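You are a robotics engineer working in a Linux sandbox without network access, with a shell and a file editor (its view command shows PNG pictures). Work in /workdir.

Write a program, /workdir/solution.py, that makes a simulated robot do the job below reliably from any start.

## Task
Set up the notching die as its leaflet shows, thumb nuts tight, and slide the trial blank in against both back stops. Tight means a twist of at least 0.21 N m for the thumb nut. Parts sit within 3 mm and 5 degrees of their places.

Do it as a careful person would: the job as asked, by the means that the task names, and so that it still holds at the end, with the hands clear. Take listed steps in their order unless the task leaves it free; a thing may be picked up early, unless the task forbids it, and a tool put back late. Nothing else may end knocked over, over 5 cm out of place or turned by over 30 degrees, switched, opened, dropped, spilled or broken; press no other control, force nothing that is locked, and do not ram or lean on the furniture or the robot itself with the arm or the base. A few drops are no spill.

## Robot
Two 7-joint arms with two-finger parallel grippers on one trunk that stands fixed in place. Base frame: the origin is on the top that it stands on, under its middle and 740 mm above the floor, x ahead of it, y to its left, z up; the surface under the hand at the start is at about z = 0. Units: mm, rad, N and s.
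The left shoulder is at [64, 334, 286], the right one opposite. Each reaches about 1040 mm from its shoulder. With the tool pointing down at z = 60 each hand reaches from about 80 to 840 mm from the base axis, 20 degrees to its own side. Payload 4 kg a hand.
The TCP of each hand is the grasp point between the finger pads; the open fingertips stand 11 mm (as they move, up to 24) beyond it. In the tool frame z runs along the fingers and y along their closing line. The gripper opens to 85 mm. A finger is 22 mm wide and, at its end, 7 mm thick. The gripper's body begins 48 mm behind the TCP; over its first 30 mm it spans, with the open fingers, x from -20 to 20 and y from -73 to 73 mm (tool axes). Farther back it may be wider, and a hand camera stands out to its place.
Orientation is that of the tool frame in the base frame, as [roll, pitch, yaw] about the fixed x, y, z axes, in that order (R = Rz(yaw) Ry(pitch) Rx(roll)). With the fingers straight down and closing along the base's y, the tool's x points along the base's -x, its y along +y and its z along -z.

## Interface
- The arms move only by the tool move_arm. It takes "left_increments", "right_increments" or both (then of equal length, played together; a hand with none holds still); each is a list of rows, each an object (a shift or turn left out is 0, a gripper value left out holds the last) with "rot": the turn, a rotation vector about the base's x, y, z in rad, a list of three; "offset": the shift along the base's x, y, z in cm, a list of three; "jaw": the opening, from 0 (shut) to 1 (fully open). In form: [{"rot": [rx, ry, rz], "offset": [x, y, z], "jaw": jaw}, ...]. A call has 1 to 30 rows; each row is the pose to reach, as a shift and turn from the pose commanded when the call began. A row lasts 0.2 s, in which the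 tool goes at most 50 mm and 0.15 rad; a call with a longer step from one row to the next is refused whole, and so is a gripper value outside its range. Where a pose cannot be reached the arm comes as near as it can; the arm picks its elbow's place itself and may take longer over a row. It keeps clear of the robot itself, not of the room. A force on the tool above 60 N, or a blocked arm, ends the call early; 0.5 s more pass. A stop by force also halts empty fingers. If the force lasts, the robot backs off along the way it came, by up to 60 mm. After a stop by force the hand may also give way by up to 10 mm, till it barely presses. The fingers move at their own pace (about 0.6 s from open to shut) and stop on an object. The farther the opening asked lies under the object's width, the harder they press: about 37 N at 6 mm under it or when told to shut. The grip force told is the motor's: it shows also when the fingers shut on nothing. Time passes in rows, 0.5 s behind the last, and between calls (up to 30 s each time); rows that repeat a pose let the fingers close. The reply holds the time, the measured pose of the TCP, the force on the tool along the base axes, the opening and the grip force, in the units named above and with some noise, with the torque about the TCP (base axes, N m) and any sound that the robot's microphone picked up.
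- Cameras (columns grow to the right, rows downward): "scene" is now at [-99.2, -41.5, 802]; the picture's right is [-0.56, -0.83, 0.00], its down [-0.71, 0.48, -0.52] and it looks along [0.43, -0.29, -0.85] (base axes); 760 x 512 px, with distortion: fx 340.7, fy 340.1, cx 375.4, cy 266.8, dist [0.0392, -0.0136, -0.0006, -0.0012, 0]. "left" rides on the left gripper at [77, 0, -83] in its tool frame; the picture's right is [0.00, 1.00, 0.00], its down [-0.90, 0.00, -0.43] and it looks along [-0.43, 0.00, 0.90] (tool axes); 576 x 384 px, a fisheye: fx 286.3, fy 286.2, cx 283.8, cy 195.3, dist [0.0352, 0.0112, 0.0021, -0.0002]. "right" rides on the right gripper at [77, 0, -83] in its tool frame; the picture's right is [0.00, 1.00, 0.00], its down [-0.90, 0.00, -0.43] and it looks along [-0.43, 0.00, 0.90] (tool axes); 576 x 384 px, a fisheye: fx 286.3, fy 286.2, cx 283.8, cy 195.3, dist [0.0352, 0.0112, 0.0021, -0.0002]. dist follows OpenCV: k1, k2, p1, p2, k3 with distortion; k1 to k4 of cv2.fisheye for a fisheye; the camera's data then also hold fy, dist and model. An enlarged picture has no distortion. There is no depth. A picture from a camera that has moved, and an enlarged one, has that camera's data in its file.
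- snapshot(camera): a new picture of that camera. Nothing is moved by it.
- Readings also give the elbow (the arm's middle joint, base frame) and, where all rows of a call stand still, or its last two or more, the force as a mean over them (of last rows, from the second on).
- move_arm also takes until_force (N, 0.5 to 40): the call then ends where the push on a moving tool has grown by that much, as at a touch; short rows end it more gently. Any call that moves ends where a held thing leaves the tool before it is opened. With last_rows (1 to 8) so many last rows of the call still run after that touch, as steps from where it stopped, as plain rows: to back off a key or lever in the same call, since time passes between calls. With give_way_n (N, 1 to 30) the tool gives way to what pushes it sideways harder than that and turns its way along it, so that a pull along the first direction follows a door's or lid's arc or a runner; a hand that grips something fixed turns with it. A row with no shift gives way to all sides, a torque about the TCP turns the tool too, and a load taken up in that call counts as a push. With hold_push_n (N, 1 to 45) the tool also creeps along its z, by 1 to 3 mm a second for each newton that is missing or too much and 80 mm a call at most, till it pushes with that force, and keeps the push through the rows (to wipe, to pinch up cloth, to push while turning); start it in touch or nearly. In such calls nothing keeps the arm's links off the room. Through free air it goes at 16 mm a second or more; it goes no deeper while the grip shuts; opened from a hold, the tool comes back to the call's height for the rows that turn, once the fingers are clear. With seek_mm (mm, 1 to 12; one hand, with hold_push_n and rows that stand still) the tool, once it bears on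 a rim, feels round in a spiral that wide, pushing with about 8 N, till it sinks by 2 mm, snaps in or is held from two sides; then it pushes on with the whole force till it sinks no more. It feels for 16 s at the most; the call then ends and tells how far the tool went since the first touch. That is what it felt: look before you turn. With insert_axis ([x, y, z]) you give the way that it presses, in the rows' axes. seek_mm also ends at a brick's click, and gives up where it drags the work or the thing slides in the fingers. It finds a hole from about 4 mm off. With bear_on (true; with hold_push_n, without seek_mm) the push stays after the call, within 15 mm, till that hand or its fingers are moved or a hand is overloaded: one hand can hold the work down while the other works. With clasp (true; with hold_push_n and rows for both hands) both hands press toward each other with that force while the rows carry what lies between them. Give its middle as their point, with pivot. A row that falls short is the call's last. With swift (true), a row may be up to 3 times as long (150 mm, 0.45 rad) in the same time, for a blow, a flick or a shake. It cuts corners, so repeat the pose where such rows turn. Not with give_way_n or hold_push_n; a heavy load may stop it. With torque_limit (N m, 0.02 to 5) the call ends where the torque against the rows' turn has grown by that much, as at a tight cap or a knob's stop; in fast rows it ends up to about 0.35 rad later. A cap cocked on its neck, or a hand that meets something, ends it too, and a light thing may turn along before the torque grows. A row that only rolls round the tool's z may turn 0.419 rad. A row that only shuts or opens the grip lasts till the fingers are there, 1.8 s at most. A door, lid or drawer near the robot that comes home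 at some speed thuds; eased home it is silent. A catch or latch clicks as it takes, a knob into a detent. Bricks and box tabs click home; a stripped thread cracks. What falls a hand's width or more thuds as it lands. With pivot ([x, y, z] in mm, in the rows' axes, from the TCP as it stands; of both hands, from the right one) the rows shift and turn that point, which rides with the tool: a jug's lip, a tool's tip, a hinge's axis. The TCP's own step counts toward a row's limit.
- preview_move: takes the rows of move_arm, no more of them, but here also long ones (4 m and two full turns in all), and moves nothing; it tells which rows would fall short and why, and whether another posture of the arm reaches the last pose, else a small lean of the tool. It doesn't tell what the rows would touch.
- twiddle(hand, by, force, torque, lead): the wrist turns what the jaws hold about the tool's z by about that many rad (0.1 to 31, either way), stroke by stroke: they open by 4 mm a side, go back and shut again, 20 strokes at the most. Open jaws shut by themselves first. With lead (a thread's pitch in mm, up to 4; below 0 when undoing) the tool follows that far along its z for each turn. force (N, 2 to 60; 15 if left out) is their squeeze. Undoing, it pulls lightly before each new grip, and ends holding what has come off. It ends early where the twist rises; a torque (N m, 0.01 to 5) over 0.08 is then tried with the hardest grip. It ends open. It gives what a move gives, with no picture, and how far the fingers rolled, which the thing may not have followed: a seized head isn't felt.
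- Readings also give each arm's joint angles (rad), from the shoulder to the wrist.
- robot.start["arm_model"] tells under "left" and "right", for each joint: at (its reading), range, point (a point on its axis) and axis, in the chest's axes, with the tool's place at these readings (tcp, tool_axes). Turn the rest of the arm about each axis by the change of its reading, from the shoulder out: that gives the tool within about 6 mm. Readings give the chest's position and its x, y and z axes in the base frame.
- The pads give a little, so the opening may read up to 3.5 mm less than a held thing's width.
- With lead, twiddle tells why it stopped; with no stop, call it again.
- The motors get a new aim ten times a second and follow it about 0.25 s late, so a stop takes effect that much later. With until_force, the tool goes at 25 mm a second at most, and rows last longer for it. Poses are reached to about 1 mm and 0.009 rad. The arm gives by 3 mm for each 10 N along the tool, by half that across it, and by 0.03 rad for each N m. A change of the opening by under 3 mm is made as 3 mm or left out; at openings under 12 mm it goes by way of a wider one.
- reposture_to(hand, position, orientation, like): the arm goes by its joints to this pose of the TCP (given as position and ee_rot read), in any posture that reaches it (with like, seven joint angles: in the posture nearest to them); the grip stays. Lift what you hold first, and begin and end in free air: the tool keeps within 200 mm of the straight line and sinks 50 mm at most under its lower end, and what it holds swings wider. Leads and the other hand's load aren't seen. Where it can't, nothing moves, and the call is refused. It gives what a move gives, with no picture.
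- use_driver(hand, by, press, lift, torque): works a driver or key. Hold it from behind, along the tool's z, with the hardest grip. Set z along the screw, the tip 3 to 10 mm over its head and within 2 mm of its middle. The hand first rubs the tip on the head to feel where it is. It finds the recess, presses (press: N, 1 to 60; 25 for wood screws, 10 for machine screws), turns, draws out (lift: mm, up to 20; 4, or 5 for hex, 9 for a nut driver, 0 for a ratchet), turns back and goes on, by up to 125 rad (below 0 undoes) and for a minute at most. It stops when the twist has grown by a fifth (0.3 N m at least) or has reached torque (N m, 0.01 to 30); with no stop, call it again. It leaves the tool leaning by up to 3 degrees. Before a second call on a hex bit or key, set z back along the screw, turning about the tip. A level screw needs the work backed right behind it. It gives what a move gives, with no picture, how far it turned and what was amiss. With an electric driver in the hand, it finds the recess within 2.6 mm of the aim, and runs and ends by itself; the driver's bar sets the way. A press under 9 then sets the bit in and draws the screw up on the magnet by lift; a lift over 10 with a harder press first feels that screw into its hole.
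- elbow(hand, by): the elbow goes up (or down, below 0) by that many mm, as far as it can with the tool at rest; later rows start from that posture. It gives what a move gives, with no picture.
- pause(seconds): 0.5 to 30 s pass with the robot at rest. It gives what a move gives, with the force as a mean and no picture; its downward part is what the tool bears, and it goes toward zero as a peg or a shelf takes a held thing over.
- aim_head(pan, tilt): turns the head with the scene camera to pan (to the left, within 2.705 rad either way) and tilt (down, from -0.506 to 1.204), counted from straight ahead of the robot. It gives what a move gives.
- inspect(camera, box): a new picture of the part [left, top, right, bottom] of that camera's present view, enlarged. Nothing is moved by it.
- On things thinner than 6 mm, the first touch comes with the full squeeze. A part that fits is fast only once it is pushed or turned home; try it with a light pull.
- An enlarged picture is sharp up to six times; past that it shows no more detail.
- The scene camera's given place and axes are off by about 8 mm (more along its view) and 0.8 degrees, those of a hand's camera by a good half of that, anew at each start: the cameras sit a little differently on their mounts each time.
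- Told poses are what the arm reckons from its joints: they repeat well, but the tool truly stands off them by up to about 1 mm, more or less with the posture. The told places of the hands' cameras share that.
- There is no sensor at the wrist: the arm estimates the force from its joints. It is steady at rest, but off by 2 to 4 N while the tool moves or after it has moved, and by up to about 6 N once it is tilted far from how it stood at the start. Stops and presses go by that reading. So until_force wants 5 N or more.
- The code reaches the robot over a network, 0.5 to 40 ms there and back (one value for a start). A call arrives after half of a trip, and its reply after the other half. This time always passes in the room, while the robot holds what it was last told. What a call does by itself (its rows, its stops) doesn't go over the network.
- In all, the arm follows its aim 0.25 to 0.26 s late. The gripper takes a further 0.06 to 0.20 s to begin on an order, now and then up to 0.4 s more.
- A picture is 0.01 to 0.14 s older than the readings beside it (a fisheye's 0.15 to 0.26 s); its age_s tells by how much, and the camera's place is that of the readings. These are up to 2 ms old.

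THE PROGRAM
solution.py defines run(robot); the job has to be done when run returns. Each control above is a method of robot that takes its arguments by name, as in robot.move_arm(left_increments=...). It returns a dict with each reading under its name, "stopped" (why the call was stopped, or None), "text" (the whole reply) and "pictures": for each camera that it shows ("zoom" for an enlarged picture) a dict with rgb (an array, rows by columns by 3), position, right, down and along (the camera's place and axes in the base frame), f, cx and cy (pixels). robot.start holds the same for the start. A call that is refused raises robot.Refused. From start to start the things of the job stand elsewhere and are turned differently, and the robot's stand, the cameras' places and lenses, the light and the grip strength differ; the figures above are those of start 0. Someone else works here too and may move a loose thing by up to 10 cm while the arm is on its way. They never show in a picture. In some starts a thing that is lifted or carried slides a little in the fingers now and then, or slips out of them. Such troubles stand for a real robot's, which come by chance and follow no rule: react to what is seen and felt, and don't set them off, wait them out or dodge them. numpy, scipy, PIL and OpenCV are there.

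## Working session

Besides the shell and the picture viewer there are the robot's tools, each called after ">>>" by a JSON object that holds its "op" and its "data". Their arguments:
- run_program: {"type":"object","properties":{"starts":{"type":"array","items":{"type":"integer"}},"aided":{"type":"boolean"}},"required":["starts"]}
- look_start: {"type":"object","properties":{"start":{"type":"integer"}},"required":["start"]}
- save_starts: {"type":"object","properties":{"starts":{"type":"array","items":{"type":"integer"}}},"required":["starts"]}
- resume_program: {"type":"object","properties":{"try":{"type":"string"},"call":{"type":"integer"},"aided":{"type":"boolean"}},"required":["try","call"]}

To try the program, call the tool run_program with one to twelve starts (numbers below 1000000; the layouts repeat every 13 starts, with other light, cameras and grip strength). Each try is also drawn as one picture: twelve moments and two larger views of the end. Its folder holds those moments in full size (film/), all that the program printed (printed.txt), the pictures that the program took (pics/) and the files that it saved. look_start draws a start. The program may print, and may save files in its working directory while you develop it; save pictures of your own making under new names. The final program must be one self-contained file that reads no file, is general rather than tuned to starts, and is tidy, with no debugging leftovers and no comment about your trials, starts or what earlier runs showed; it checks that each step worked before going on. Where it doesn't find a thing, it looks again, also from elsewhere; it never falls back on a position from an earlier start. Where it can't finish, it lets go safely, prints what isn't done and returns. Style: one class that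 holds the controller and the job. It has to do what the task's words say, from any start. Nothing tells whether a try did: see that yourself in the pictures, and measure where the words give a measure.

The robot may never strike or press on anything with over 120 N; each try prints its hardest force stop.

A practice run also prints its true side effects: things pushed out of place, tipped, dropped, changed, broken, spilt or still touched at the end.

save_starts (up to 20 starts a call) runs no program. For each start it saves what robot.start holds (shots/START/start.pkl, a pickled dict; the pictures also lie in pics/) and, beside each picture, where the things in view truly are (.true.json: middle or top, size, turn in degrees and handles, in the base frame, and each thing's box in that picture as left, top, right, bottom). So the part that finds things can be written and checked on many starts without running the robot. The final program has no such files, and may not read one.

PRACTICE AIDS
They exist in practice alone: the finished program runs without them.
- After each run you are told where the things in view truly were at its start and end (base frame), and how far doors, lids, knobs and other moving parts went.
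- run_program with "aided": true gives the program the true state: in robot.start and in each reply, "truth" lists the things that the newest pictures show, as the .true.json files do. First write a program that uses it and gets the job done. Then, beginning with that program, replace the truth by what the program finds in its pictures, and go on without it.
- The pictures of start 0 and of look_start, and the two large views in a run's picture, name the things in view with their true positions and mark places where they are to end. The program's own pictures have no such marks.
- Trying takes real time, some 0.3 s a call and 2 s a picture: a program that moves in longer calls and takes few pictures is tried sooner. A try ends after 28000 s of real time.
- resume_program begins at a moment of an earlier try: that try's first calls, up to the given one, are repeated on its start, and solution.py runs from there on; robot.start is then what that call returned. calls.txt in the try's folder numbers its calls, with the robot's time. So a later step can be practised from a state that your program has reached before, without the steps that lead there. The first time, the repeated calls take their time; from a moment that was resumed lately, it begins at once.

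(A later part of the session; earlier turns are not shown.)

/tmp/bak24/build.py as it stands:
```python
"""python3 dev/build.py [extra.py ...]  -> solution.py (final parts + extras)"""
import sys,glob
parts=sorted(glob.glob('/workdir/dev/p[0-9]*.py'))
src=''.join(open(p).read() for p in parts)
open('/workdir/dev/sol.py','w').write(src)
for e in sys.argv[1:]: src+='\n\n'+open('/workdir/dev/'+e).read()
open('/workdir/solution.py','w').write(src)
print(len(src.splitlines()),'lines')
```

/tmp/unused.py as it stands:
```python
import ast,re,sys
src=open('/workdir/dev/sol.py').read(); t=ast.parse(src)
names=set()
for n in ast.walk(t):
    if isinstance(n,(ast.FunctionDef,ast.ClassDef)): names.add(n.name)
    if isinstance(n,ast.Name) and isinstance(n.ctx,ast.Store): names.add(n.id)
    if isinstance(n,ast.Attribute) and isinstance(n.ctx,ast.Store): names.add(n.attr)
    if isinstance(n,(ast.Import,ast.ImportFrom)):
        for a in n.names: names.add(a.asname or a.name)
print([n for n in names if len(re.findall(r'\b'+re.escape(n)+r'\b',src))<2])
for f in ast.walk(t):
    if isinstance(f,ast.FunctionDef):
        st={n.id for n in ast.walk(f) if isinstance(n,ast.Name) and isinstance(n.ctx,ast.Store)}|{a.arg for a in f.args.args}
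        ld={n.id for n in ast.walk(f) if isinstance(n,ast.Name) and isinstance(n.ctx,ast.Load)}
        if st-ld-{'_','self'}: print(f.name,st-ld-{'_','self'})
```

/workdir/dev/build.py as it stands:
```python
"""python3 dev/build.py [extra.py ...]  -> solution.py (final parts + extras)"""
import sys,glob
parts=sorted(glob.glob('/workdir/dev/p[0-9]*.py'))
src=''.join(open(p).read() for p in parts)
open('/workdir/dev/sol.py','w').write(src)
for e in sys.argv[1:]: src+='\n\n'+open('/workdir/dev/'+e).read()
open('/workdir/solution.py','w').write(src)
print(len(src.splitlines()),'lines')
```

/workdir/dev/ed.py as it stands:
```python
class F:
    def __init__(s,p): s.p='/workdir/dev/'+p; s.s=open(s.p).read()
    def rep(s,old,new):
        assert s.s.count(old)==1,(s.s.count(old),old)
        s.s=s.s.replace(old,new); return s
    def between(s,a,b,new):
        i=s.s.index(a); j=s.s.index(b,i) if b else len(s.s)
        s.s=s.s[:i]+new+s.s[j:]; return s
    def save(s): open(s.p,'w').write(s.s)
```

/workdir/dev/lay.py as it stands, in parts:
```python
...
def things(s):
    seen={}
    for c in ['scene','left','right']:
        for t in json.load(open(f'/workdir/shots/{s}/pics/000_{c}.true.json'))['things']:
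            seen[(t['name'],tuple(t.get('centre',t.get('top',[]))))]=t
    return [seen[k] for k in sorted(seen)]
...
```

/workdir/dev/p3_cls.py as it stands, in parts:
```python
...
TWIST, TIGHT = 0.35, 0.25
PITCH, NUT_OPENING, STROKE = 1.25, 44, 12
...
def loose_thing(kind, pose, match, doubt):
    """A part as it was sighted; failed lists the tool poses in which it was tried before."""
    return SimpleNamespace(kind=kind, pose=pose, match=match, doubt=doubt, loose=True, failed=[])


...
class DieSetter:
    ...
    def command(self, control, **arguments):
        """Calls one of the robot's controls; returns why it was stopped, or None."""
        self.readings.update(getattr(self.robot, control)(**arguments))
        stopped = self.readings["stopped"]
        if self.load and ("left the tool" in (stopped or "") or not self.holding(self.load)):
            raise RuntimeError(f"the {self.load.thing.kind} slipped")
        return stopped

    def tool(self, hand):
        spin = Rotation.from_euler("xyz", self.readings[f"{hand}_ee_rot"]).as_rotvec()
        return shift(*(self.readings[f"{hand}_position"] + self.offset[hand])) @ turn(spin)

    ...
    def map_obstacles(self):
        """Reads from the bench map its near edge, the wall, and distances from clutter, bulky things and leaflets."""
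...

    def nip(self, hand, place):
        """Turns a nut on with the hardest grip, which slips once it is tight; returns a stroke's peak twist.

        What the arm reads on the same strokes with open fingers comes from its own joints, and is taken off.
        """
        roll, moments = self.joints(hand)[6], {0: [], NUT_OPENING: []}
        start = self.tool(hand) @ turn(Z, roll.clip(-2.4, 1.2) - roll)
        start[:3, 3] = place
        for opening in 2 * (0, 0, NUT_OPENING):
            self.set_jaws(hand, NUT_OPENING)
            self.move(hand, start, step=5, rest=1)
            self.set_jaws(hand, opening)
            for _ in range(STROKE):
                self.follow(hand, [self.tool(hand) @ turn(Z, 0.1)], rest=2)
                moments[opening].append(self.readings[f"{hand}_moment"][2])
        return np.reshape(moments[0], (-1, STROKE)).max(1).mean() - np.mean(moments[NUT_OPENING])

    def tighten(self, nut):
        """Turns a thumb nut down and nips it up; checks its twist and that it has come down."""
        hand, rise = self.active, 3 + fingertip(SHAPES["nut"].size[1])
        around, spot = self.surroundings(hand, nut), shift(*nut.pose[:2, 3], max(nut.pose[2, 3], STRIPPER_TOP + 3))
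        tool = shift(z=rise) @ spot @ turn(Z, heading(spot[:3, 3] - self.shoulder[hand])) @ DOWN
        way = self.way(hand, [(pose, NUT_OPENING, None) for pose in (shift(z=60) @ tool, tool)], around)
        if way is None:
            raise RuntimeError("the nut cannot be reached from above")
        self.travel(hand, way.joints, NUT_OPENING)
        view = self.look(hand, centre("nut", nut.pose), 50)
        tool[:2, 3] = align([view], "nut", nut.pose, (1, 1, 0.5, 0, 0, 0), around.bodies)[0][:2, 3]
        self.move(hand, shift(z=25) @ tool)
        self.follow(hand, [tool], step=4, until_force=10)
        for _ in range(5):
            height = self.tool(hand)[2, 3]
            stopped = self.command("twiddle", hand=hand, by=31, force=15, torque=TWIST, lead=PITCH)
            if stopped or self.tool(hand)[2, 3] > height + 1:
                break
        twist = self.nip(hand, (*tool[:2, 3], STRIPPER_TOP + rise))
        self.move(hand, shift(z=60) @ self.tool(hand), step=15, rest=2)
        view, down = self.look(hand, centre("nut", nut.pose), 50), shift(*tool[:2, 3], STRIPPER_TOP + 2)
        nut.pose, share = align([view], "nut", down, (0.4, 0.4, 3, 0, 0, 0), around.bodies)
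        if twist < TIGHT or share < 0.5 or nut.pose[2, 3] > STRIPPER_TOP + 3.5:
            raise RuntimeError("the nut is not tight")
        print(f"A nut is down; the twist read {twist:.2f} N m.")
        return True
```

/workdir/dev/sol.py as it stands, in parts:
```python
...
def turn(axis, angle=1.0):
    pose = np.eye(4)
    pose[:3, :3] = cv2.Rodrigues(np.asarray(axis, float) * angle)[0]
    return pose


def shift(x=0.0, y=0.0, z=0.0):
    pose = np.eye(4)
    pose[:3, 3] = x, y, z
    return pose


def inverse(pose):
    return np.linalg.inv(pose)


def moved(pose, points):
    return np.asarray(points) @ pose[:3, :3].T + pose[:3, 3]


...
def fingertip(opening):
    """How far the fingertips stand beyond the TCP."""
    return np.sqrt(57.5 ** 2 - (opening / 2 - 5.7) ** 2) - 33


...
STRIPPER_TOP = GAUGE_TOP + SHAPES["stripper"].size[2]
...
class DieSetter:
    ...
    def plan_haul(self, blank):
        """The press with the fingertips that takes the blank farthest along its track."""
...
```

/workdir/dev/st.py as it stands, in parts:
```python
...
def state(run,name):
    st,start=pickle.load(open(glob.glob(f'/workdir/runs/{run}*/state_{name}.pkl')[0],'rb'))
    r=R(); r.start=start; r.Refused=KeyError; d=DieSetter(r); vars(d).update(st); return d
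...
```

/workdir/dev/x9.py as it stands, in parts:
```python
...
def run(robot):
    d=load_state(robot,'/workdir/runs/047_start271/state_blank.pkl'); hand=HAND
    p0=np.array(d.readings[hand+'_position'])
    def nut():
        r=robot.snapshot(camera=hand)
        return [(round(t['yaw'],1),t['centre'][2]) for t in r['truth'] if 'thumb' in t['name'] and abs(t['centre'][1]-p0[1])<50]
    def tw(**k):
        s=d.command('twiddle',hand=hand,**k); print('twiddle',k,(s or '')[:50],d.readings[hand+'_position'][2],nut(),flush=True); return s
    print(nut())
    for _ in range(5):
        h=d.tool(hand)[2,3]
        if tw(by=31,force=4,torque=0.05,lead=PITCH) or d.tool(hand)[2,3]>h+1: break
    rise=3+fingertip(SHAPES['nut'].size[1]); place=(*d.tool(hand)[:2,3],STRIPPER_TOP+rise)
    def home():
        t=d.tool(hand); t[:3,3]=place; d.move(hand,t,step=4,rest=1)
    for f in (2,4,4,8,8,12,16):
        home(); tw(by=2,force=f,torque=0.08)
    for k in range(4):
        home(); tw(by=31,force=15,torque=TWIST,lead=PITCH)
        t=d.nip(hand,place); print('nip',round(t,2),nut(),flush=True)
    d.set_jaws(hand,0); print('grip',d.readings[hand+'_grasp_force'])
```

```bash
cd /workdir; cat dev/st.py; grep -n "plan_haul\|see_blank\|>> .*haul" runs/028_start224/trace.txt runs/028_start232/trace.txt runs/023_start176/trace.txt | cut -c1-220; ls runs/028_start224 runs/028_start232; sed -n 1,20p dev/p3_cls.py; sed -n 50,92p dev/p4_blank.py
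```

```text
from vw import *
from types import SimpleNamespace as R
def state(run,name):
    st,start=pickle.load(open(glob.glob(f'/workdir/runs/{run}*/state_{name}.pkl')[0],'rb'))
    r=R(); r.start=start; r.Refused=KeyError; d=DieSetter(r); vars(d).update(st); return d
def mapimg(d,y0=None):
    im=np.zeros(GRID.shape[:2]+(3,),np.uint8); im[d.mat]=(60,120,60); im[d.barriers[1][0]==0]=(90,60,160); im[d.barriers[2][0]<=-10]=(160,160,220); im[d.stuff]=(255,80,0)
    im[footprint(d.bodies(),0)]=(230,230,0)
    for h in HANDS: cv2.circle(im,tuple(int(k) for k in cells(d.shoulder[h])[::-1]),24,(255,255,255),1)
    c=cells(d.die[:3,3])[1]; return np.ascontiguousarray(im[:,max(0,c-340):c+400][::-1,::-1])
runs/028_start224/trace.txt:546:>> see_blank
runs/028_start224/trace.txt:558:<< see_blank [275.5, -300.8, 40.2] yaw 14.8 tilt 0.0
runs/028_start224/trace.txt:565:>> plan_haul blank [275.5, -300.8, 40.2] yaw 14.8 tilt 0.0
runs/028_start224/trace.txt:566:<< FAIL plan_haul no hand can slide the blank
runs/028_start224/trace.txt:569:>> see_blank
runs/028_start224/trace.txt:580:<< see_blank [275.9, -300.5, 40.6] yaw 14.8 tilt 0.0
runs/028_start232/trace.txt:835:>> see_blank
runs/028_start232/trace.txt:846:<< see_blank [222.6, -192.2, 40.8] yaw -35.8 tilt 0.0
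runs/028_start232/trace.txt:873:>> see_blank
runs/028_start232/trace.txt:899:<< see_blank [205.4, -878.5, 10.4] yaw 31.2 tilt 8.3
runs/028_start232/trace.txt:906:>> plan_haul blank [205.4, -878.5, 10.4] yaw 31.2 tilt 8.3
runs/028_start232/trace.txt:907:<< plan_haul ('right', [-241.0, 7.0, 0.0], 10)
runs/028_start232/trace.txt:922:>> see_blank
runs/028_start232/trace.txt:933:<< see_blank [0.6, -874.8, 2.4] yaw 33.2 tilt 2.1
runs/023_start176/trace.txt:847:>> see_blank
runs/023_start176/trace.txt:859:<< FAIL see_blank the blank is not where it was
runs/023_start176/trace.txt:862:>> see_blank
runs/023_start176/trace.txt:932:<< see_blank [162.5, -278.5, 1.1] yaw 27.5 tilt 1.1
runs/023_start176/trace.txt:939:>> plan_haul blank [162.5, -278.5, 1.1] yaw 27.5 tilt 1.1
runs/023_start176/trace.txt:940:<< plan_haul ('right', [-198.0, 96.0, 0.0], 11)
runs/023_start176/trace.txt:956:>> see_blank
runs/023_start176/trace.txt:969:<< see_blank [43.7, -177.7, 0.9] yaw 46.8 tilt 0.0
runs/023_start176/trace.txt:972:>> plan_haul blank [43.7, -177.7, 0.9] yaw 46.8 tilt 0.0
runs/023_start176/trace.txt:973:<< plan_haul ('right', [-80.0, 8.0, 0.0], 4)
runs/023_start176/trace.txt:989:>> see_blank
runs/023_start176/trace.txt:1005:<< see_blank [30.2, -177.5, 1.0] yaw 47.1 tilt 0.0
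runs/023_start176/trace.txt:1008:>> plan_haul blank [30.2, -177.5, 1.0] yaw 47.1 tilt 0.0
runs/023_start176/trace.txt:1009:<< plan_haul ('right', [-66.0, 1.0, 0.0], 3)
runs/023_start176/trace.txt:1025:>> see_blank
runs/023_start176/trace.txt:1046:<< see_blank [17.6, -177.2, 1.1] yaw 47.1 tilt 0.0
runs/023_start176/trace.txt:1049:>> plan_haul blank [17.6, -177.2, 1.1] yaw 47.1 tilt 0.0
runs/023_start176/trace.txt:1050:<< plan_haul ('right', [-54.0, 1.0, 0.0], 3)
runs/023_start176/trace.txt:1066:>> see_blank
runs/023_start176/trace.txt:1087:<< see_blank [4.9, -177.6, 0.9] yaw 47.1 tilt 0.0
runs/023_start176/trace.txt:1090:>> plan_haul blank [4.9, -177.6, 0.9] yaw 47.1 tilt 0.0
runs/023_start176/trace.txt:1091:<< plan_haul ('right', [-41.0, 2.0, 0.0], 2)
runs/023_start176/trace.txt:1106:>> see_blank
runs/023_start176/trace.txt:1130:<< see_blank [1.3, -177.4, 0.9] yaw 47.2 tilt 0.0
runs/023_start176/trace.txt:1133:>> plan_haul blank [1.3, -177.4, 0.9] yaw 47.2 tilt 0.0
runs/023_start176/trace.txt:1134:<< plan_haul ('right', [-37.0, 1.0, 0.0], 2)
runs/023_start176/trace.txt:1150:>> see_blank
runs/023_start176/trace.txt:1181:<< see_blank [-0.8, -177.5, 0.9] yaw 47.2 tilt 0.0
runs/023_start176/trace.txt:1184:>> plan_haul blank [-0.8, -177.5, 0.9] yaw 47.2 tilt 0.0
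runs/023_start176/trace.txt:1185:<< plan_haul ('right', [-35.0, 2.0, 0.0], 2)
runs/023_start176/trace.txt:1200:>> see_blank
runs/023_start176/trace.txt:1221:<< see_blank [-4.4, -177.1, 1.2] yaw 47.3 tilt 0.0
runs/023_start176/trace.txt:1224:>> plan_haul blank [-4.4, -177.1, 1.2] yaw 47.3 tilt 0.0
runs/023_start176/trace.txt:1225:<< plan_haul ('right', [-32.0, 1.0, 0.0], 2)
runs/023_start176/trace.txt:1240:>> see_blank
runs/023_start176/trace.txt:1252:<< see_blank [-5.2, -177.1, 1.8] yaw 47.1 tilt 0.0
runs/023_start176/trace.txt:1255:>> plan_haul blank [-5.2, -177.1, 1.8] yaw 47.1 tilt 0.0
runs/023_start176/trace.txt:1256:<< plan_haul ('right', [-31.0, 1.0, 0.0], 2)
runs/023_start176/trace.txt:1270:>> see_blank
runs/023_start176/trace.txt:1282:<< see_blank [-6.1, -177.0, 1.8] yaw 47.0 tilt 0.0
runs/028_start224:
calls.txt
film
film.png
pics
printed.txt
solution.py
state_blank.pkl
state_gauge.pkl
state_insert.pkl
state_nut.pkl
state_stop.pkl
state_stripper.pkl
trace.txt
views.pkl

runs/028_start232:
calls.txt
film
film.png
pics
printed.txt
solution.py
state_blank.pkl
state_gauge.pkl
state_insert.pkl
state_nut.pkl
state_stop.pkl
state_stripper.pkl
trace.txt
views.pkl


# ---------------------------------------------------------------------------- controller and job

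AIR = 16.0
STRIDE = np.array([1, 1, 1, 1, 1, 1, 0.5])
ROUNDS, TRIES = 40, 10
AWKWARD = 9.0
DRAG_FORCE = 28
TWIST, TIGHT = 0.35, 0.25
PITCH, NUT_OPENING, STROKE = 1.25, 44, 12
PLACES = np.array([(-200, -330), (120, -330), (120, 0), (120, 330), (-200, 330), (-200, 0)])
MOUNT_ERROR = np.array([4, 4, 7, 0.007, 0.007, 0.007])
DIE_BODIES = len(SHAPES["die"].bodies)
LEAFLET_WIDTH, LEAFLET_TOP, LEAFLET_LEAN = 420, 275, 0.3
WORK_WIDTH = 1240


def loose_thing(kind, pose, match, doubt):
    """A part as it was sighted; failed lists the tool poses in which it was tried before."""
                way.cost += (27 - depth) / 40
                return SimpleNamespace(**vars(way), tools=tools, outside=outside)
        return None

    def plan_feed(self, hand, grip, around):
        """Like feed_way, but only for the nearer arm, as the trunk is in the other's way, and if that can get there."""
        way = hand == self.nearer_hand() and self.feed_way(hand, grip, around)
        if way:
            way.cost += self.access(hand, way.joints, around, 1, cargo("blank", grip))
        return way if way and way.cost < np.inf else None

    def plan_pinch(self, blank):
        """The best way to pinch the blank, or None; a grip that also suits the die saves handing it over."""
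        best = None
        for ledge in sorted(self.ledges(blank, blank.pose), key=lambda ledge: ledge.cost):
            hand, limit = ledge.hand, best.cost if best else np.inf
            if ledge.cost > limit:
                break
            around = self.surroundings(hand, blank)
            feed = self.plan_feed(hand, ledge.grip, around)
            ledge.cost += feed.cost if feed else HANDING_COST * (1 + 0.4 * (hand == self.nearer_hand()))
            if ledge.cost < limit:
                ledge.cost += self.access(hand, ledge.last, around, 1, cargo("blank", ledge.grip))
            if ledge.cost < limit:
                ledge.cost += self.access(hand, ledge.joints, self.surroundings(hand), int(OPEN), None)
            best = ledge if ledge.cost < limit else best
        return best

    def track(self, blank):
        """Shifts that lead the blank over free bench till it overhangs the edge where it can be pinched."""
        room = leeway("blank", blank.pose, (self.free_bench(blank) > 0) | (GRID[..., 0] < self.edge + 12))
        row = abs(COARSE[:, 0, 0] - self.edge - BRINK).argmin()
        room[:row] = -50
        total, previous = sliding(room, blank.pose)
        costs, spin = total.reshape(room.shape)[row], turn(Z, heading(blank.pose[:3, 0]))
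        for _ in range(8):
            column = costs.argmin()
            if next(self.ledges(blank, shift(*COARSE[row, column]) @ spin), None):
                return shifts(trail(previous, row * len(costs) + column), blank.pose)
            costs[max(column - 7, 0):column + 8] = np.inf
        raise RuntimeError("the blank cannot be slid to the edge of the bench")

    def plan_haul(self, blank):
```

```bash
cd /workdir/dev; python3 - <<'E'
from ed import F
f=F('p3_cls.py')
f.rep('''        for _ in range(5):
            height = self.tool(hand)[2, 3]
            stopped = self.command("twiddle", hand=hand, by=31, force=15, torque=TWIST, lead=PITCH)
            if stopped or self.tool(hand)[2, 3] > height + 1:
                break
        twist = self.nip(hand, (*tool[:2, 3], STRIPPER_TOP + rise))
''','''        twists = []
        while len(twists) < 3 and max(twists, default=0) < TWIST:
            self.run_down(hand)
            twists.append(self.nip(hand, (*tool[:2, 3], STRIPPER_TOP + rise)))
        twist = np.median(twists)
''')
f.rep('''    def nip(self, hand, place):
''','''    def run_down(self, hand):
        """Twiddles the nut between the fingers till its twist rises or the fingers climb off it."""
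        for _ in range(5):
            height = self.tool(hand)[2, 3]
            stopped = self.command("twiddle", hand=hand, by=31, force=15, torque=TWIST, lead=PITCH)
            if stopped or self.tool(hand)[2, 3] > height + 1:
                return

    def nip(self, hand, place):
''')
f.save()
E
cd /workdir; python3 dev/build.py dbg.py; cat > /tmp/n7.py <<'E'
import sys; sys.path.insert(0,'/workdir/dev')
from st import *
for run,(x,y,z,yaw) in (('028_start232',(205.4,-878.5,0,31.2)),('023_start176',(162.5,-278.5,0,27.5)),('047_start271',(120,-120,0,-20)),('045_start262',(150,None,0,70))):
    try: d=state(run,'blank')
    except Exception as e: print(run,'no state',e); continue
    y=d.die[1,3]+250 if y is None else y
    d.things=[t for t in d.things if t.kind!='blank']; th=loose_thing('blank',shift(x,y,z)@turn(Z,np.radians(yaw)),1,5); d.things.append(th); d.load=None
    try:
        d.map_obstacles(); t=time.time(); h=d.plan_haul(th); print(run,h.hand,np.round(h.path[-1]),len(h.path),h.opening,np.round(moved(inverse(th.pose)@h.tool,(0,0,fingertip(h.opening))),1),np.round(h.tool[:3,2],2),round(time.time()-t,1))
    except Exception as e: print(run,'FAIL',repr(e))
E
timeout 500 python3 /tmp/n7.py
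```

```text
2548 lines
028_start232 right [-241.    6.    0.] 10 30 [18.  0.  1.] [-0.  0. -1.] 1.3
023_start176 right [-198.   90.    0.] 11 0 [10.2 -0.   8.8] [-0.63 -0.33 -0.71] 1.3
047_start271 left [-150.  -62.    0.] 7 30 [18. -0.  1.] [-0. -0. -1.] 0.5
045_start262 left [-186.   82.    0.] 8 0 [-6.7 -3.9  8.8] [ 0.12 -0.7  -0.71] 1.1
```

```bash
cd /workdir; python3 dev/build.py; mkdir -p dev/bak32; cp dev/p[1-4]*.py dev/bak32/; cp solution.py dev/final_b.py; awk 'length>120' solution.py; python3 /tmp/unused.py; python3 -c "import ast;ast.parse(open('solution.py').read())"; grep -n "open(\|pickle\|trace\|truth" solution.py; tail -12 solution.py
```

```text
2479 lines
['__init__', 'run']
            print("The die is set up and the blank is in.")
        except (*self.mishaps, LookupError) as reason:
            print(f"Stopped, since {reason}. Not done: {', '.join(self.undone)}.")
            with suppress(*self.mishaps):
                self.give_up()
        with suppress(*self.mishaps):
            for hand in HANDS:
                self.park(hand)


def run(robot):
    DieSetter(robot).work()
```

>>> {"op": "run_program", "data": {"starts": [279,280,281,282,283,284,285,286,287,288]}}

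```text
start 279: the program ran to its end; ended at 2531 s after 1010 calls; force stops 0; side effects: none; picture: runs/049_start279/film.png
truly, at the start (base frame, mm): die insert middle [194.0, 364.0, 7.0], turned 0.0 degrees; die insert middle [126.0, 469.0, 7.0], turned 136.0 degrees; die insert middle [463.0, -21.0, 7.0], turned 123.0 degrees; die insert middle [213.0, -228.0, 7.0], turned -1.0 degrees; back stop middle [175.0, -3.0, 15.0], turned 149.0 degrees; side gauge middle [578.0, 478.0, 4.0], turned -54.0 degrees; stripper bar middle [441.0, 407.0, 5.0], turned 0.0 degrees; back stop middle [217.0, -91.0, 15.0], turned -72.0 degrees; side gauge middle [465.0, -198.0, 4.0], turned -175.0 degrees; stripper bar middle [373.0, -44.0, 5.0], turned -10.0 degrees; trial blank middle [335.0, 462.0, 40.0], turned -88.0 degrees; thumb nut middle [202.0, 102.0, 8.0], turned -150.0 degrees; thumb nut middle [194.0, 38.0, 8.0], turned 97.0 degrees; blank stand middle [350.0, 462.0, 20.0], turned -88.0 degrees; clamp washer middle [301.0, 628.0, 15.0], turned -90.0 degrees; hairpin strap middle [371.0, 655.0, 6.0], turned -90.0 degrees
truly, at the end (base frame, mm): die insert middle [274.0, 265.0, 57.0], turned 90.0 degrees; die insert middle [388.0, 265.0, 57.0], turned 90.0 degrees; die insert middle [274.0, 75.0, 57.0], turned -90.0 degrees; die insert middle [388.0, 75.0, 57.0], turned -90.0 degrees; back stop middle [399.0, 210.0, 66.0], turned 174.0 degrees; side gauge middle [331.0, 276.0, 68.0], turned -90.0 degrees; stripper bar middle [332.0, 73.0, 77.0], turned -90.0 degrees; back stop middle [399.0, 130.0, 66.0], turned 75.0 degrees; side gauge middle [331.0, 63.0, 68.0], turned -90.0 degrees; stripper bar middle [332.0, 266.0, 77.0],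 turned 90.0 degrees; trial blank middle [332.0, 170.0, 65.0], turned -90.0 degrees; thumb nut middle [331.0, 277.0, 89.0], turned 169.0 degrees; thumb nut middle [331.0, 63.0, 89.0], turned 60.0 degrees; folded work shirt middle [250.0, -602.0, 29.0], turned -89.0 degrees; clamp nut middle [236.0, 685.0, 9.0], turned 90.0 degrees; clamp nut middle [236.0, 625.0, 9.0], turned 90.0 degrees
A nut is down; the twist read 0.28 N m.
A nut is down; the twist read 0.30 N m.
The die is set up and the blank is in.

start 280: the program ran to its end; ended at 1399 s after 603 calls; force stops 0; side effects: none; picture: runs/049_start280/film.png
truly, at the start (base frame, mm): die insert middle [218.0, -514.0, 7.0], turned 58.0 degrees; die insert middle [48.0, -441.0, 7.0], turned -150.0 degrees; die insert middle [195.0, -627.0, 7.0], turned 74.0 degrees; die insert middle [149.0, -454.0, 7.0], turned 43.0 degrees; back stop middle [223.0, -787.0, 7.0], turned 97.0 degrees; side gauge middle [438.0, -156.0, 4.0], turned 81.0 degrees; stripper bar middle [534.0, -252.0, 5.0], turned 111.0 degrees; back stop middle [79.0, -822.0, 15.0], turned -4.0 degrees; side gauge middle [379.0, -969.0, 4.0], turned -158.0 degrees; stripper bar middle [459.0, -622.0, 5.0], turned -166.0 degrees; trial blank middle [250.0, -241.0, 40.0], turned -64.0 degrees; thumb nut middle [442.0, -746.0, 8.0], turned 52.0 degrees; thumb nut middle [242.0, -717.0, 8.0], turned -126.0 degrees; hairpin strap middle [439.0, -45.0, 6.0], turned -90.0 degrees; hairpin strap middle [371.0, -45.0, 6.0], turned -90.0 degrees; clamping leaflet middle [597.0, 220.0, 133.0], turned -90.0 degrees
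truly, at the end (base frame, mm): die insert middle [388.0, -435.0, 57.0], turned 90.0 degrees; die insert middle [388.0, -625.0, 57.0], turned -90.0 degrees; die insert middle [274.0, -625.0, 57.0], turned -90.0 degrees; die insert middle [274.0, -435.0, 57.0], turned 90.0 degrees; back stop middle [399.0, -570.0, 66.0], turned -13.0 degrees; side gauge middle [331.0, -637.0, 68.0], turned -90.0 degrees; stripper bar middle [332.0, -433.0, 77.0], turned 90.0 degrees; back stop middle [399.0, -490.0, 66.0], turned 111.0 degrees; side gauge middle [331.0, -424.0, 68.0], turned 90.0 degrees; stripper bar middle [331.0, -627.0, 77.0], turned -90.0 degrees; trial blank middle [332.0, -530.0, 65.0], turned -90.0 degrees; thumb nut middle [331.0, -637.0, 89.0], turned -114.0 degrees; thumb nut middle [331.0, -423.0, 89.0], turned -111.0 degrees; stop holder middle [272.0, -824.0, 9.0], turned -85.0 degrees; piercing die middle [256.0, 495.0, 15.0], turned -90.0 degrees
A nut is down; the twist read 0.46 N m.
A nut is down; the twist read 0.48 N m.
The die is set up and the blank is in.

start 281: the program ran to its end; ended at 2167 s after 905 calls; force stops 0; side effects: none; picture: runs/049_start281/film.png
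truly, at the start (base frame, mm): die insert middle [171.0, 232.0, 7.0], turned 2.0 degrees; die insert middle [300.0, 370.0, 7.0], turned 166.0 degrees; die insert middle [108.0, -3.0, 7.0], turned 158.0 degrees; die insert middle [378.0, -282.0, 7.0], turned 57.0 degrees; back stop middle [278.0, -54.0, 7.0], turned -64.0 degrees; side gauge middle [441.0, 174.0, 4.0], turned -16.0 degrees; stripper bar middle [181.0, 457.0, 5.0], turned -148.0 degrees; back stop middle [330.0, -147.0, 15.0], turned 53.0 degrees; side gauge middle [105.0, -176.0, 4.0], turned 108.0 degrees; stripper bar middle [426.0, -149.0, 5.0], turned 58.0 degrees; trial blank middle [394.0, 456.0, 40.0], turned -73.0 degrees; thumb nut middle [203.0, 165.0, 8.0], turned 77.0 degrees; thumb nut middle [199.0, 80.0, 8.0], turned 30.0 degrees; blank stand middle [408.0, 460.0, 20.0], turned -73.0 degrees; die leaflet middle [630.0, 170.0, 133.0], turned -90.0 degrees; stop holder middle [250.0, -104.0, 9.0], turned -63.0 degrees
truly, at the end (base frame, mm): die insert middle [388.0, 265.0, 57.0], turned 90.0 degrees; die insert middle [274.0, 265.0, 57.0], turned 90.0 degrees; die insert middle [388.0, 75.0, 57.0], turned -90.0 degrees; die insert middle [274.0, 75.0, 57.0], turned -90.0 degrees; back stop middle [399.0, 210.0, 66.0], turned -53.0 degrees; side gauge middle [331.0, 276.0, 68.0], turned -90.0 degrees; stripper bar middle [331.0, 74.0, 77.0], turned -90.0 degrees; back stop middle [399.0, 130.0, 66.0], turned 169.0 degrees; side gauge middle [331.0, 64.0, 68.0], turned 90.0 degrees; stripper bar middle [331.0, 266.0, 77.0], turned 90.0 degrees; trial blank middle [332.0, 170.0, 65.0], turned -90.0 degrees; thumb nut middle [331.0, 277.0, 89.0], turned 0.0 degrees; thumb nut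 middle [331.0, 63.0, 89.0], turned 49.0 degrees; folded work shirt middle [250.0, -602.0, 29.0], turned -89.0 degrees; clamp nut middle [236.0, 685.0, 9.0], turned 90.0 degrees; clamp nut middle [236.0, 625.0, 9.0], turned 90.0 degrees
A nut is down; the twist read 0.36 N m.
A nut is down; the twist read 0.35 N m.
The die is set up and the blank is in.

start 282: the program ran to its end; ended at 1715 s after 786 calls; force stops 0; side effects: none; picture: runs/049_start282/film.png
truly, at the start (base frame, mm): die insert middle [175.0, 347.0, 7.0], turned 125.0 degrees; die insert middle [130.0, 503.0, 7.0], turned 114.0 degrees; die insert middle [124.0, 151.0, 7.0], turned 97.0 degrees; die insert middle [208.0, -249.0, 7.0], turned 133.0 degrees; back stop middle [192.0, -91.0, 15.0], turned -151.0 degrees; side gauge middle [551.0, 563.0, 4.0], turned 162.0 degrees; stripper bar middle [453.0, 443.0, 5.0], turned 15.0 degrees; back stop middle [410.0, -262.0, 15.0], turned 51.0 degrees; side gauge middle [489.0, 174.0, 4.0], turned 10.0 degrees; stripper bar middle [434.0, -103.0, 5.0], turned 14.0 degrees; trial blank middle [327.0, 454.0, 40.0], turned -100.0 degrees; thumb nut middle [153.0, 31.0, 8.0], turned -158.0 degrees; thumb nut middle [304.0, -58.0, 8.0], turned 88.0 degrees; blank stand middle [342.0, 452.0, 20.0], turned -100.0 degrees; stop holder middle [291.0, -165.0, 9.0], turned -90.0 degrees; hairpin strap middle [439.0, 655.0, 6.0], turned -90.0 degrees
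truly, at the end (base frame, mm): die insert middle [274.0, 75.0, 57.0], turned -90.0 degrees; die insert middle [388.0, 265.0, 57.0], turned 90.0 degrees; die insert middle [274.0, 265.0, 57.0], turned 90.0 degrees; die insert middle [388.0, 75.0, 57.0], turned -90.0 degrees; back stop middle [399.0, 130.0, 66.0], turned -33.0 degrees; side gauge middle [331.0, 63.0, 68.0], turned -90.0 degrees; stripper bar middle [331.0, 73.0, 77.0], turned -90.0 degrees; back stop middle [399.0, 210.0, 66.0], turned 138.0 degrees; side gauge middle [331.0, 277.0, 68.0], turned 90.0 degrees; stripper bar middle [331.0, 267.0, 77.0], turned 90.0 degrees; trial blank middle [332.0, 170.0, 65.0], turned -90.0 degrees; thumb nut middle [331.0, 277.0, 89.0], turned -170.0 degrees; thumb nut middle [331.0, 63.0, 89.0], turned 75.0 degrees; folded work shirt middle [250.0, -602.0, 29.0], turned -89.0 degrees; clamp nut middle [236.0, 685.0, 9.0], turned 90.0 degrees; clamp nut middle [236.0, 625.0, 9.0], turned 90.0 degrees
A nut is down; the twist read 0.37 N m.
A nut is down; the twist read 0.36 N m.
The die is set up and the blank is in.

start 283: the program ran to its end; ended at 1526 s after 636 calls; force stops 0; side effects: none; picture: runs/049_start283/film.png
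truly, at the start (base frame, mm): die insert middle [149.0, 246.0, 7.0], turned 168.0 degrees; die insert middle [501.0, 522.0, 7.0], turned 51.0 degrees; die insert middle [410.0, -168.0, 7.0], turned -114.0 degrees; die insert middle [258.0, -13.0, 7.0], turned 88.0 degrees; back stop middle [201.0, -87.0, 15.0], turned -92.0 degrees; side gauge middle [583.0, 485.0, 4.0], turned -158.0 degrees; stripper bar middle [253.0, 394.0, 5.0], turned 115.0 degrees; back stop middle [268.0, -283.0, 15.0], turned -63.0 degrees; side gauge middle [441.0, -38.0, 4.0], turned -18.0 degrees; stripper bar middle [535.0, -144.0, 5.0], turned 14.0 degrees; trial blank middle [415.0, 406.0, 40.0], turned -90.0 degrees; thumb nut middle [114.0, 58.0, 8.0], turned -82.0 degrees; thumb nut middle [373.0, -105.0, 8.0], turned 108.0 degrees; blank stand middle [430.0, 406.0, 20.0], turned -90.0 degrees; stop holder middle [291.0, -165.0, 9.0], turned -90.0 degrees; hairpin strap middle [439.0, 655.0, 6.0], turned -90.0 degrees
truly, at the end (base frame, mm): die insert middle [274.0, 75.0, 57.0], turned -90.0 degrees; die insert middle [388.0, 75.0, 57.0], turned -90.0 degrees; die insert middle [274.0, 265.0, 57.0], turned 90.0 degrees; die insert middle [388.0, 266.0, 57.0], turned 90.0 degrees; back stop middle [399.0, 130.0, 66.0], turned 0.0 degrees; side gauge middle [331.0, 63.0, 68.0], turned -90.0 degrees; stripper bar middle [331.0, 74.0, 77.0], turned -90.0 degrees; back stop middle [399.0, 210.0, 66.0], turned 56.0 degrees; side gauge middle [331.0, 276.0, 68.0], turned -90.0 degrees; stripper bar middle [331.0, 267.0, 77.0], turned 90.0 degrees; trial blank middle [332.0, 170.0, 65.0], turned -90.0 degrees; thumb nut middle [331.0, 277.0, 89.0], turned -121.0 degrees; thumb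 nut middle [331.0, 64.0, 89.0], turned -172.0 degrees; folded work shirt middle [250.0, -602.0, 29.0], turned -89.0 degrees; clamp nut middle [236.0, 685.0, 9.0], turned 90.0 degrees; clamp nut middle [236.0, 625.0, 9.0], turned 90.0 degrees
Trying again, since the insert was not gripped.
A nut is down; the twist read 0.40 N m.
A nut is down; the twist read 0.45 N m.
The die is set up and the blank is in.

start 284: the program ran to its end; ended at 2141 s after 952 calls; force stops 0; side effects: none; picture: runs/049_start284/film.png
truly, at the start (base frame, mm): die insert middle [460.0, -266.0, 7.0], turned 138.0 degrees; die insert middle [232.0, -48.0, 7.0], turned -6.0 degrees; die insert middle [216.0, -355.0, 7.0], turned -134.0 degrees; die insert middle [195.0, -646.0, 7.0], turned 43.0 degrees; back stop middle [225.0, -777.0, 20.0], turned -59.0 degrees; side gauge middle [599.0, -141.0, 4.0], turned 54.0 degrees; stripper bar middle [362.0, -141.0, 5.0], turned -3.0 degrees; back stop middle [317.0, -873.0, 15.0], turned 104.0 degrees; side gauge middle [421.0, -814.0, 4.0], turned 6.0 degrees; stripper bar middle [449.0, -475.0, 5.0], turned 17.0 degrees; trial blank middle [223.0, -192.0, 40.0], turned -126.0 degrees; thumb nut middle [357.0, -707.0, 8.0], turned 104.0 degrees; thumb nut middle [421.0, -600.0, 8.0], turned 101.0 degrees; die leaflet middle [619.0, -444.0, 133.0], turned -87.0 degrees; hairpin strap middle [439.0, 55.0, 6.0], turned -90.0 degrees; hairpin strap middle [371.0, 55.0, 6.0], turned -90.0 degrees
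truly, at the end (base frame, mm): die insert middle [274.0, -525.0, 57.0], turned -90.0 degrees; die insert middle [274.0, -335.0, 57.0], turned 90.0 degrees; die insert middle [388.0, -335.0, 57.0], turned 90.0 degrees; die insert middle [388.0, -525.0, 57.0], turned -90.0 degrees; back stop middle [399.0, -390.0, 66.0], turned 91.0 degrees; side gauge middle [331.0, -323.0, 68.0], turned -90.0 degrees; stripper bar middle [331.0, -527.0, 77.0], turned -90.0 degrees; back stop middle [399.0, -470.0, 66.0], turned 137.0 degrees; side gauge middle [332.0, -537.0, 68.0], turned 90.0 degrees; stripper bar middle [332.0, -334.0, 77.0], turned 90.0 degrees; trial blank middle [332.0, -429.0, 65.0], turned -90.0 degrees; thumb nut middle [331.0, -536.0, 89.0], turned 124.0 degrees; thumb nut middle [331.0, -323.0, 89.0], turned 152.0 degrees; piercing die middle [256.0, 595.0, 15.0], turned -90.0 degrees; stop holder middle [237.0, -796.0, 9.0], turned -59.0 degrees
Trying again, since the nut slipped.
A nut is down; the twist read 0.36 N m.
A nut is down; the twist read 0.30 N m.
The die is set up and the blank is in.

start 285: the program ran to its end; ended at 2503 s after 1033 calls; force stops 0; side effects: none; picture: runs/049_start285/film.png
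truly, at the start (base frame, mm): die insert middle [214.0, 189.0, 7.0], turned -19.0 degrees; die insert middle [119.0, 228.0, 7.0], turned -177.0 degrees; die insert middle [212.0, 71.0, 7.0], turned 111.0 degrees; die insert middle [265.0, -255.0, 7.0], turned 18.0 degrees; back stop middle [172.0, -141.0, 20.0], turned -107.0 degrees; side gauge middle [469.0, 462.0, 4.0], turned -143.0 degrees; stripper bar middle [328.0, 412.0, 5.0], turned -13.0 degrees; back stop middle [447.0, -200.0, 15.0], turned 41.0 degrees; side gauge middle [378.0, -246.0, 4.0], turned 171.0 degrees; stripper bar middle [303.0, -47.0, 5.0], turned 90.0 degrees; trial blank middle [202.0, 452.0, 40.0], turned -77.0 degrees; thumb nut middle [432.0, -48.0, 8.0], turned -137.0 degrees; thumb nut middle [407.0, -135.0, 8.0], turned 166.0 degrees; die leaflet middle [621.0, 97.0, 133.0], turned -90.0 degrees; hairpin strap middle [439.0, 655.0, 6.0], turned -90.0 degrees; blank stand middle [217.0, 455.0, 20.0], turned -77.0 degrees
truly, at the end (base frame, mm): die insert middle [274.0, 265.0, 57.0], turned 90.0 degrees; die insert middle [274.0, 75.0, 57.0], turned -90.0 degrees; die insert middle [388.0, 265.0, 57.0], turned 90.0 degrees; back stop middle [399.0, 210.0, 66.0], turned 44.0 degrees; side gauge middle [331.0, 63.0, 68.0], turned -90.0 degrees; stripper bar middle [332.0, 74.0, 77.0], turned -90.0 degrees; back stop middle [399.0, 130.0, 66.0], turned 73.0 degrees; side gauge middle [331.0, 276.0, 68.0], turned -90.0 degrees; stripper bar middle [331.0, 267.0, 77.0], turned 90.0 degrees; trial blank middle [332.0, 170.0, 65.0], turned -90.0 degrees; thumb nut middle [331.0, 277.0, 89.0], turned -118.0 degrees; thumb nut middle [331.0, 63.0, 89.0], turned 130.0 degrees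; folded work shirt middle [250.0, -602.0, 29.0], turned -89.0 degrees; clamp nut middle [236.0, 685.0, 9.0], turned 90.0 degrees; clamp nut middle [236.0, 625.0, 9.0], turned 90.0 degrees; folded work shirt middle [257.0, -599.0, 9.0], turned -91.0 degrees
A nut is down; the twist read 0.31 N m.
A nut is down; the twist read 0.27 N m.
Trying again, since the left arm finds no free way.
The die is set up and the blank is in.

start 286: the program ran to its end; ended at 1520 s after 645 calls; force stops 0; side effects: none; picture: runs/049_start286/film.png
truly, at the start (base frame, mm): die insert middle [57.0, -241.0, 7.0], turned -126.0 degrees; die insert middle [145.0, -406.0, 7.0], turned 179.0 degrees; die insert middle [198.0, -974.0, 7.0], turned 176.0 degrees; die insert middle [438.0, -870.0, 7.0], turned -43.0 degrees; back stop middle [286.0, -801.0, 15.0], turned 131.0 degrees; side gauge middle [554.0, -100.0, 4.0], turned 147.0 degrees; stripper bar middle [520.0, -261.0, 5.0], turned -90.0 degrees; back stop middle [468.0, -963.0, 15.0], turned -60.0 degrees; side gauge middle [160.0, -742.0, 4.0], turned -83.0 degrees; stripper bar middle [351.0, -764.0, 5.0], turned 0.0 degrees; trial blank middle [322.0, -246.0, 40.0], turned -115.0 degrees; thumb nut middle [170.0, -623.0, 8.0], turned 99.0 degrees; thumb nut middle [453.0, -697.0, 8.0], turned -48.0 degrees; hairpin strap middle [439.0, -45.0, 6.0], turned -90.0 degrees; hairpin strap middle [371.0, -45.0, 6.0], turned -90.0 degrees; clamp washer middle [301.0, -72.0, 15.0], turned -90.0 degrees
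truly, at the end (base frame, mm): die insert middle [388.0, -624.0, 57.0], turned -90.0 degrees; die insert middle [388.0, -435.0, 57.0], turned 90.0 degrees; die insert middle [274.0, -435.0, 57.0], turned 90.0 degrees; die insert middle [274.0, -625.0, 57.0], turned -90.0 degrees; back stop middle [399.0, -490.0, 66.0], turned 10.0 degrees; side gauge middle [332.0, -423.0, 68.0], turned 90.0 degrees; stripper bar middle [331.0, -626.0, 77.0], turned -90.0 degrees; back stop middle [399.0, -570.0, 66.0], turned -34.0 degrees; side gauge middle [332.0, -637.0, 68.0], turned -90.0 degrees; stripper bar middle [332.0, -433.0, 77.0], turned 90.0 degrees; trial blank middle [332.0, -530.0, 65.0], turned 90.0 degrees; thumb nut middle [331.0, -636.0, 89.0], turned -3.0 degrees; thumb nut middle [331.0, -423.0, 89.0], turned 59.0 degrees; piercing die middle [256.0, 495.0, 15.0], turned -90.0 degrees
A nut is down; the twist read 0.47 N m.
A nut is down; the twist read 0.46 N m.
The die is set up and the blank is in.

start 287: the program ran to its end; ended at 1412 s after 596 calls; force stops 0; side effects: none; picture: runs/049_start287/film.png
truly, at the start (base frame, mm): die insert middle [159.0, 205.0, 7.0], turned -98.0 degrees; die insert middle [292.0, 548.0, 7.0], turned 17.0 degrees; die insert middle [442.0, -167.0, 7.0], turned 43.0 degrees; die insert middle [430.0, 4.0, 7.0], turned 39.0 degrees; back stop middle [173.0, -43.0, 15.0], turned 85.0 degrees; side gauge middle [565.0, 535.0, 4.0], turned 167.0 degrees; stripper bar middle [423.0, 421.0, 5.0], turned 32.0 degrees; back stop middle [149.0, -210.0, 15.0], turned -100.0 degrees; side gauge middle [89.0, -142.0, 4.0], turned 74.0 degrees; stripper bar middle [182.0, 56.0, 5.0], turned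 25.0 degrees; trial blank middle [253.0, 426.0, 40.0], turned -98.0 degrees; thumb nut middle [329.0, -45.0, 8.0], turned 106.0 degrees; thumb nut middle [276.0, -72.0, 8.0], turned 81.0 degrees; blank stand middle [268.0, 424.0, 20.0], turned -98.0 degrees; clamp washer middle [301.0, 628.0, 15.0], turned -90.0 degrees; hairpin strap middle [439.0, 655.0, 6.0], turned -90.0 degrees
truly, at the end (base frame, mm): die insert middle [274.0, 75.0, 57.0], turned -90.0 degrees; die insert middle [388.0, 75.0, 57.0], turned -90.0 degrees; die insert middle [274.0, 265.0, 57.0], turned 90.0 degrees; die insert middle [388.0, 265.0, 57.0], turned 90.0 degrees; back stop middle [399.0, 130.0, 66.0], turned 170.0 degrees; side gauge middle [331.0, 64.0, 68.0], turned -90.0 degrees; stripper bar middle [331.0, 267.0, 77.0], turned 90.0 degrees; back stop middle [399.0, 210.0, 66.0], turned 46.0 degrees; side gauge middle [331.0, 276.0, 68.0], turned 90.0 degrees; stripper bar middle [331.0, 73.0, 77.0], turned -90.0 degrees; trial blank middle [332.0, 171.0, 65.0], turned -90.0 degrees; thumb nut middle [331.0, 64.0, 89.0], turned -148.0 degrees; thumb nut middle [331.0, 277.0, 89.0], turned 85.0 degrees; folded work shirt middle [250.0, -602.0, 29.0], turned -89.0 degrees; clamp nut middle [236.0, 685.0, 9.0], turned 90.0 degrees; clamp nut middle [236.0, 625.0, 9.0], turned 90.0 degrees
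A nut is down; the twist read 0.41 N m.
A nut is down; the twist read 0.40 N m.
The die is set up and the blank is in.

start 288: the program ran to its end; ended at 1562 s after 665 calls; force stops 0; side effects: none; picture: runs/049_start288/film.png
truly, at the start (base frame, mm): die insert middle [119.0, 211.0, 7.0], turned 142.0 degrees; die insert middle [167.0, 393.0, 7.0], turned 81.0 degrees; die insert middle [72.0, -125.0, 7.0], turned -156.0 degrees; die insert middle [149.0, 14.0, 7.0], turned 39.0 degrees; back stop middle [237.0, -31.0, 15.0], turned -13.0 degrees; side gauge middle [622.0, 481.0, 4.0], turned 39.0 degrees; stripper bar middle [473.0, 426.0, 5.0], turned -12.0 degrees; back stop middle [376.0, -252.0, 15.0], turned 27.0 degrees; side gauge middle [460.0, -168.0, 4.0], turned 101.0 degrees; stripper bar middle [362.0, -49.0, 5.0], turned 1.0 degrees; trial blank middle [284.0, 467.0, 40.0], turned -60.0 degrees; thumb nut middle [482.0, -53.0, 8.0], turned -48.0 degrees; thumb nut middle [190.0, -54.0, 8.0], turned 88.0 degrees; blank stand middle [297.0, 474.0, 20.0], turned -60.0 degrees; stop holder middle [291.0, -165.0, 9.0], turned -90.0 degrees; hairpin strap middle [439.0, 655.0, 6.0], turned -90.0 degrees
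truly, at the end (base frame, mm): die insert middle [274.0, 75.0, 57.0], turned -90.0 degrees; die insert middle [388.0, 265.0, 57.0], turned 90.0 degrees; die insert middle [388.0, 76.0, 57.0], turned -90.0 degrees; die insert middle [274.0, 265.0, 57.0], turned 90.0 degrees; back stop middle [399.0, 210.0, 66.0], turned 111.0 degrees; side gauge middle [331.0, 276.0, 68.0], turned -90.0 degrees; stripper bar middle [331.0, 73.0, 77.0], turned -90.0 degrees; back stop middle [399.0, 130.0, 66.0], turned 130.0 degrees; side gauge middle [331.0, 63.0, 68.0], turned -90.0 degrees; stripper bar middle [331.0, 266.0, 77.0], turned 90.0 degrees; trial blank middle [332.0, 171.0, 65.0], turned -90.0 degrees; thumb nut middle [331.0, 277.0, 89.0], turned 149.0 degrees; thumb nut middle [331.0, 64.0, 89.0], turned 74.0 degrees; folded work shirt middle [250.0, -602.0, 29.0], turned -89.0 degrees; clamp nut middle [236.0, 685.0, 9.0], turned 90.0 degrees; clamp nut middle [236.0, 625.0, 9.0], turned 90.0 degrees
Trying again, since the nut slipped.
A nut is down; the twist read 0.48 N m.
A nut is down; the twist read 0.36 N m.
The die is set up and the blank is in.
```

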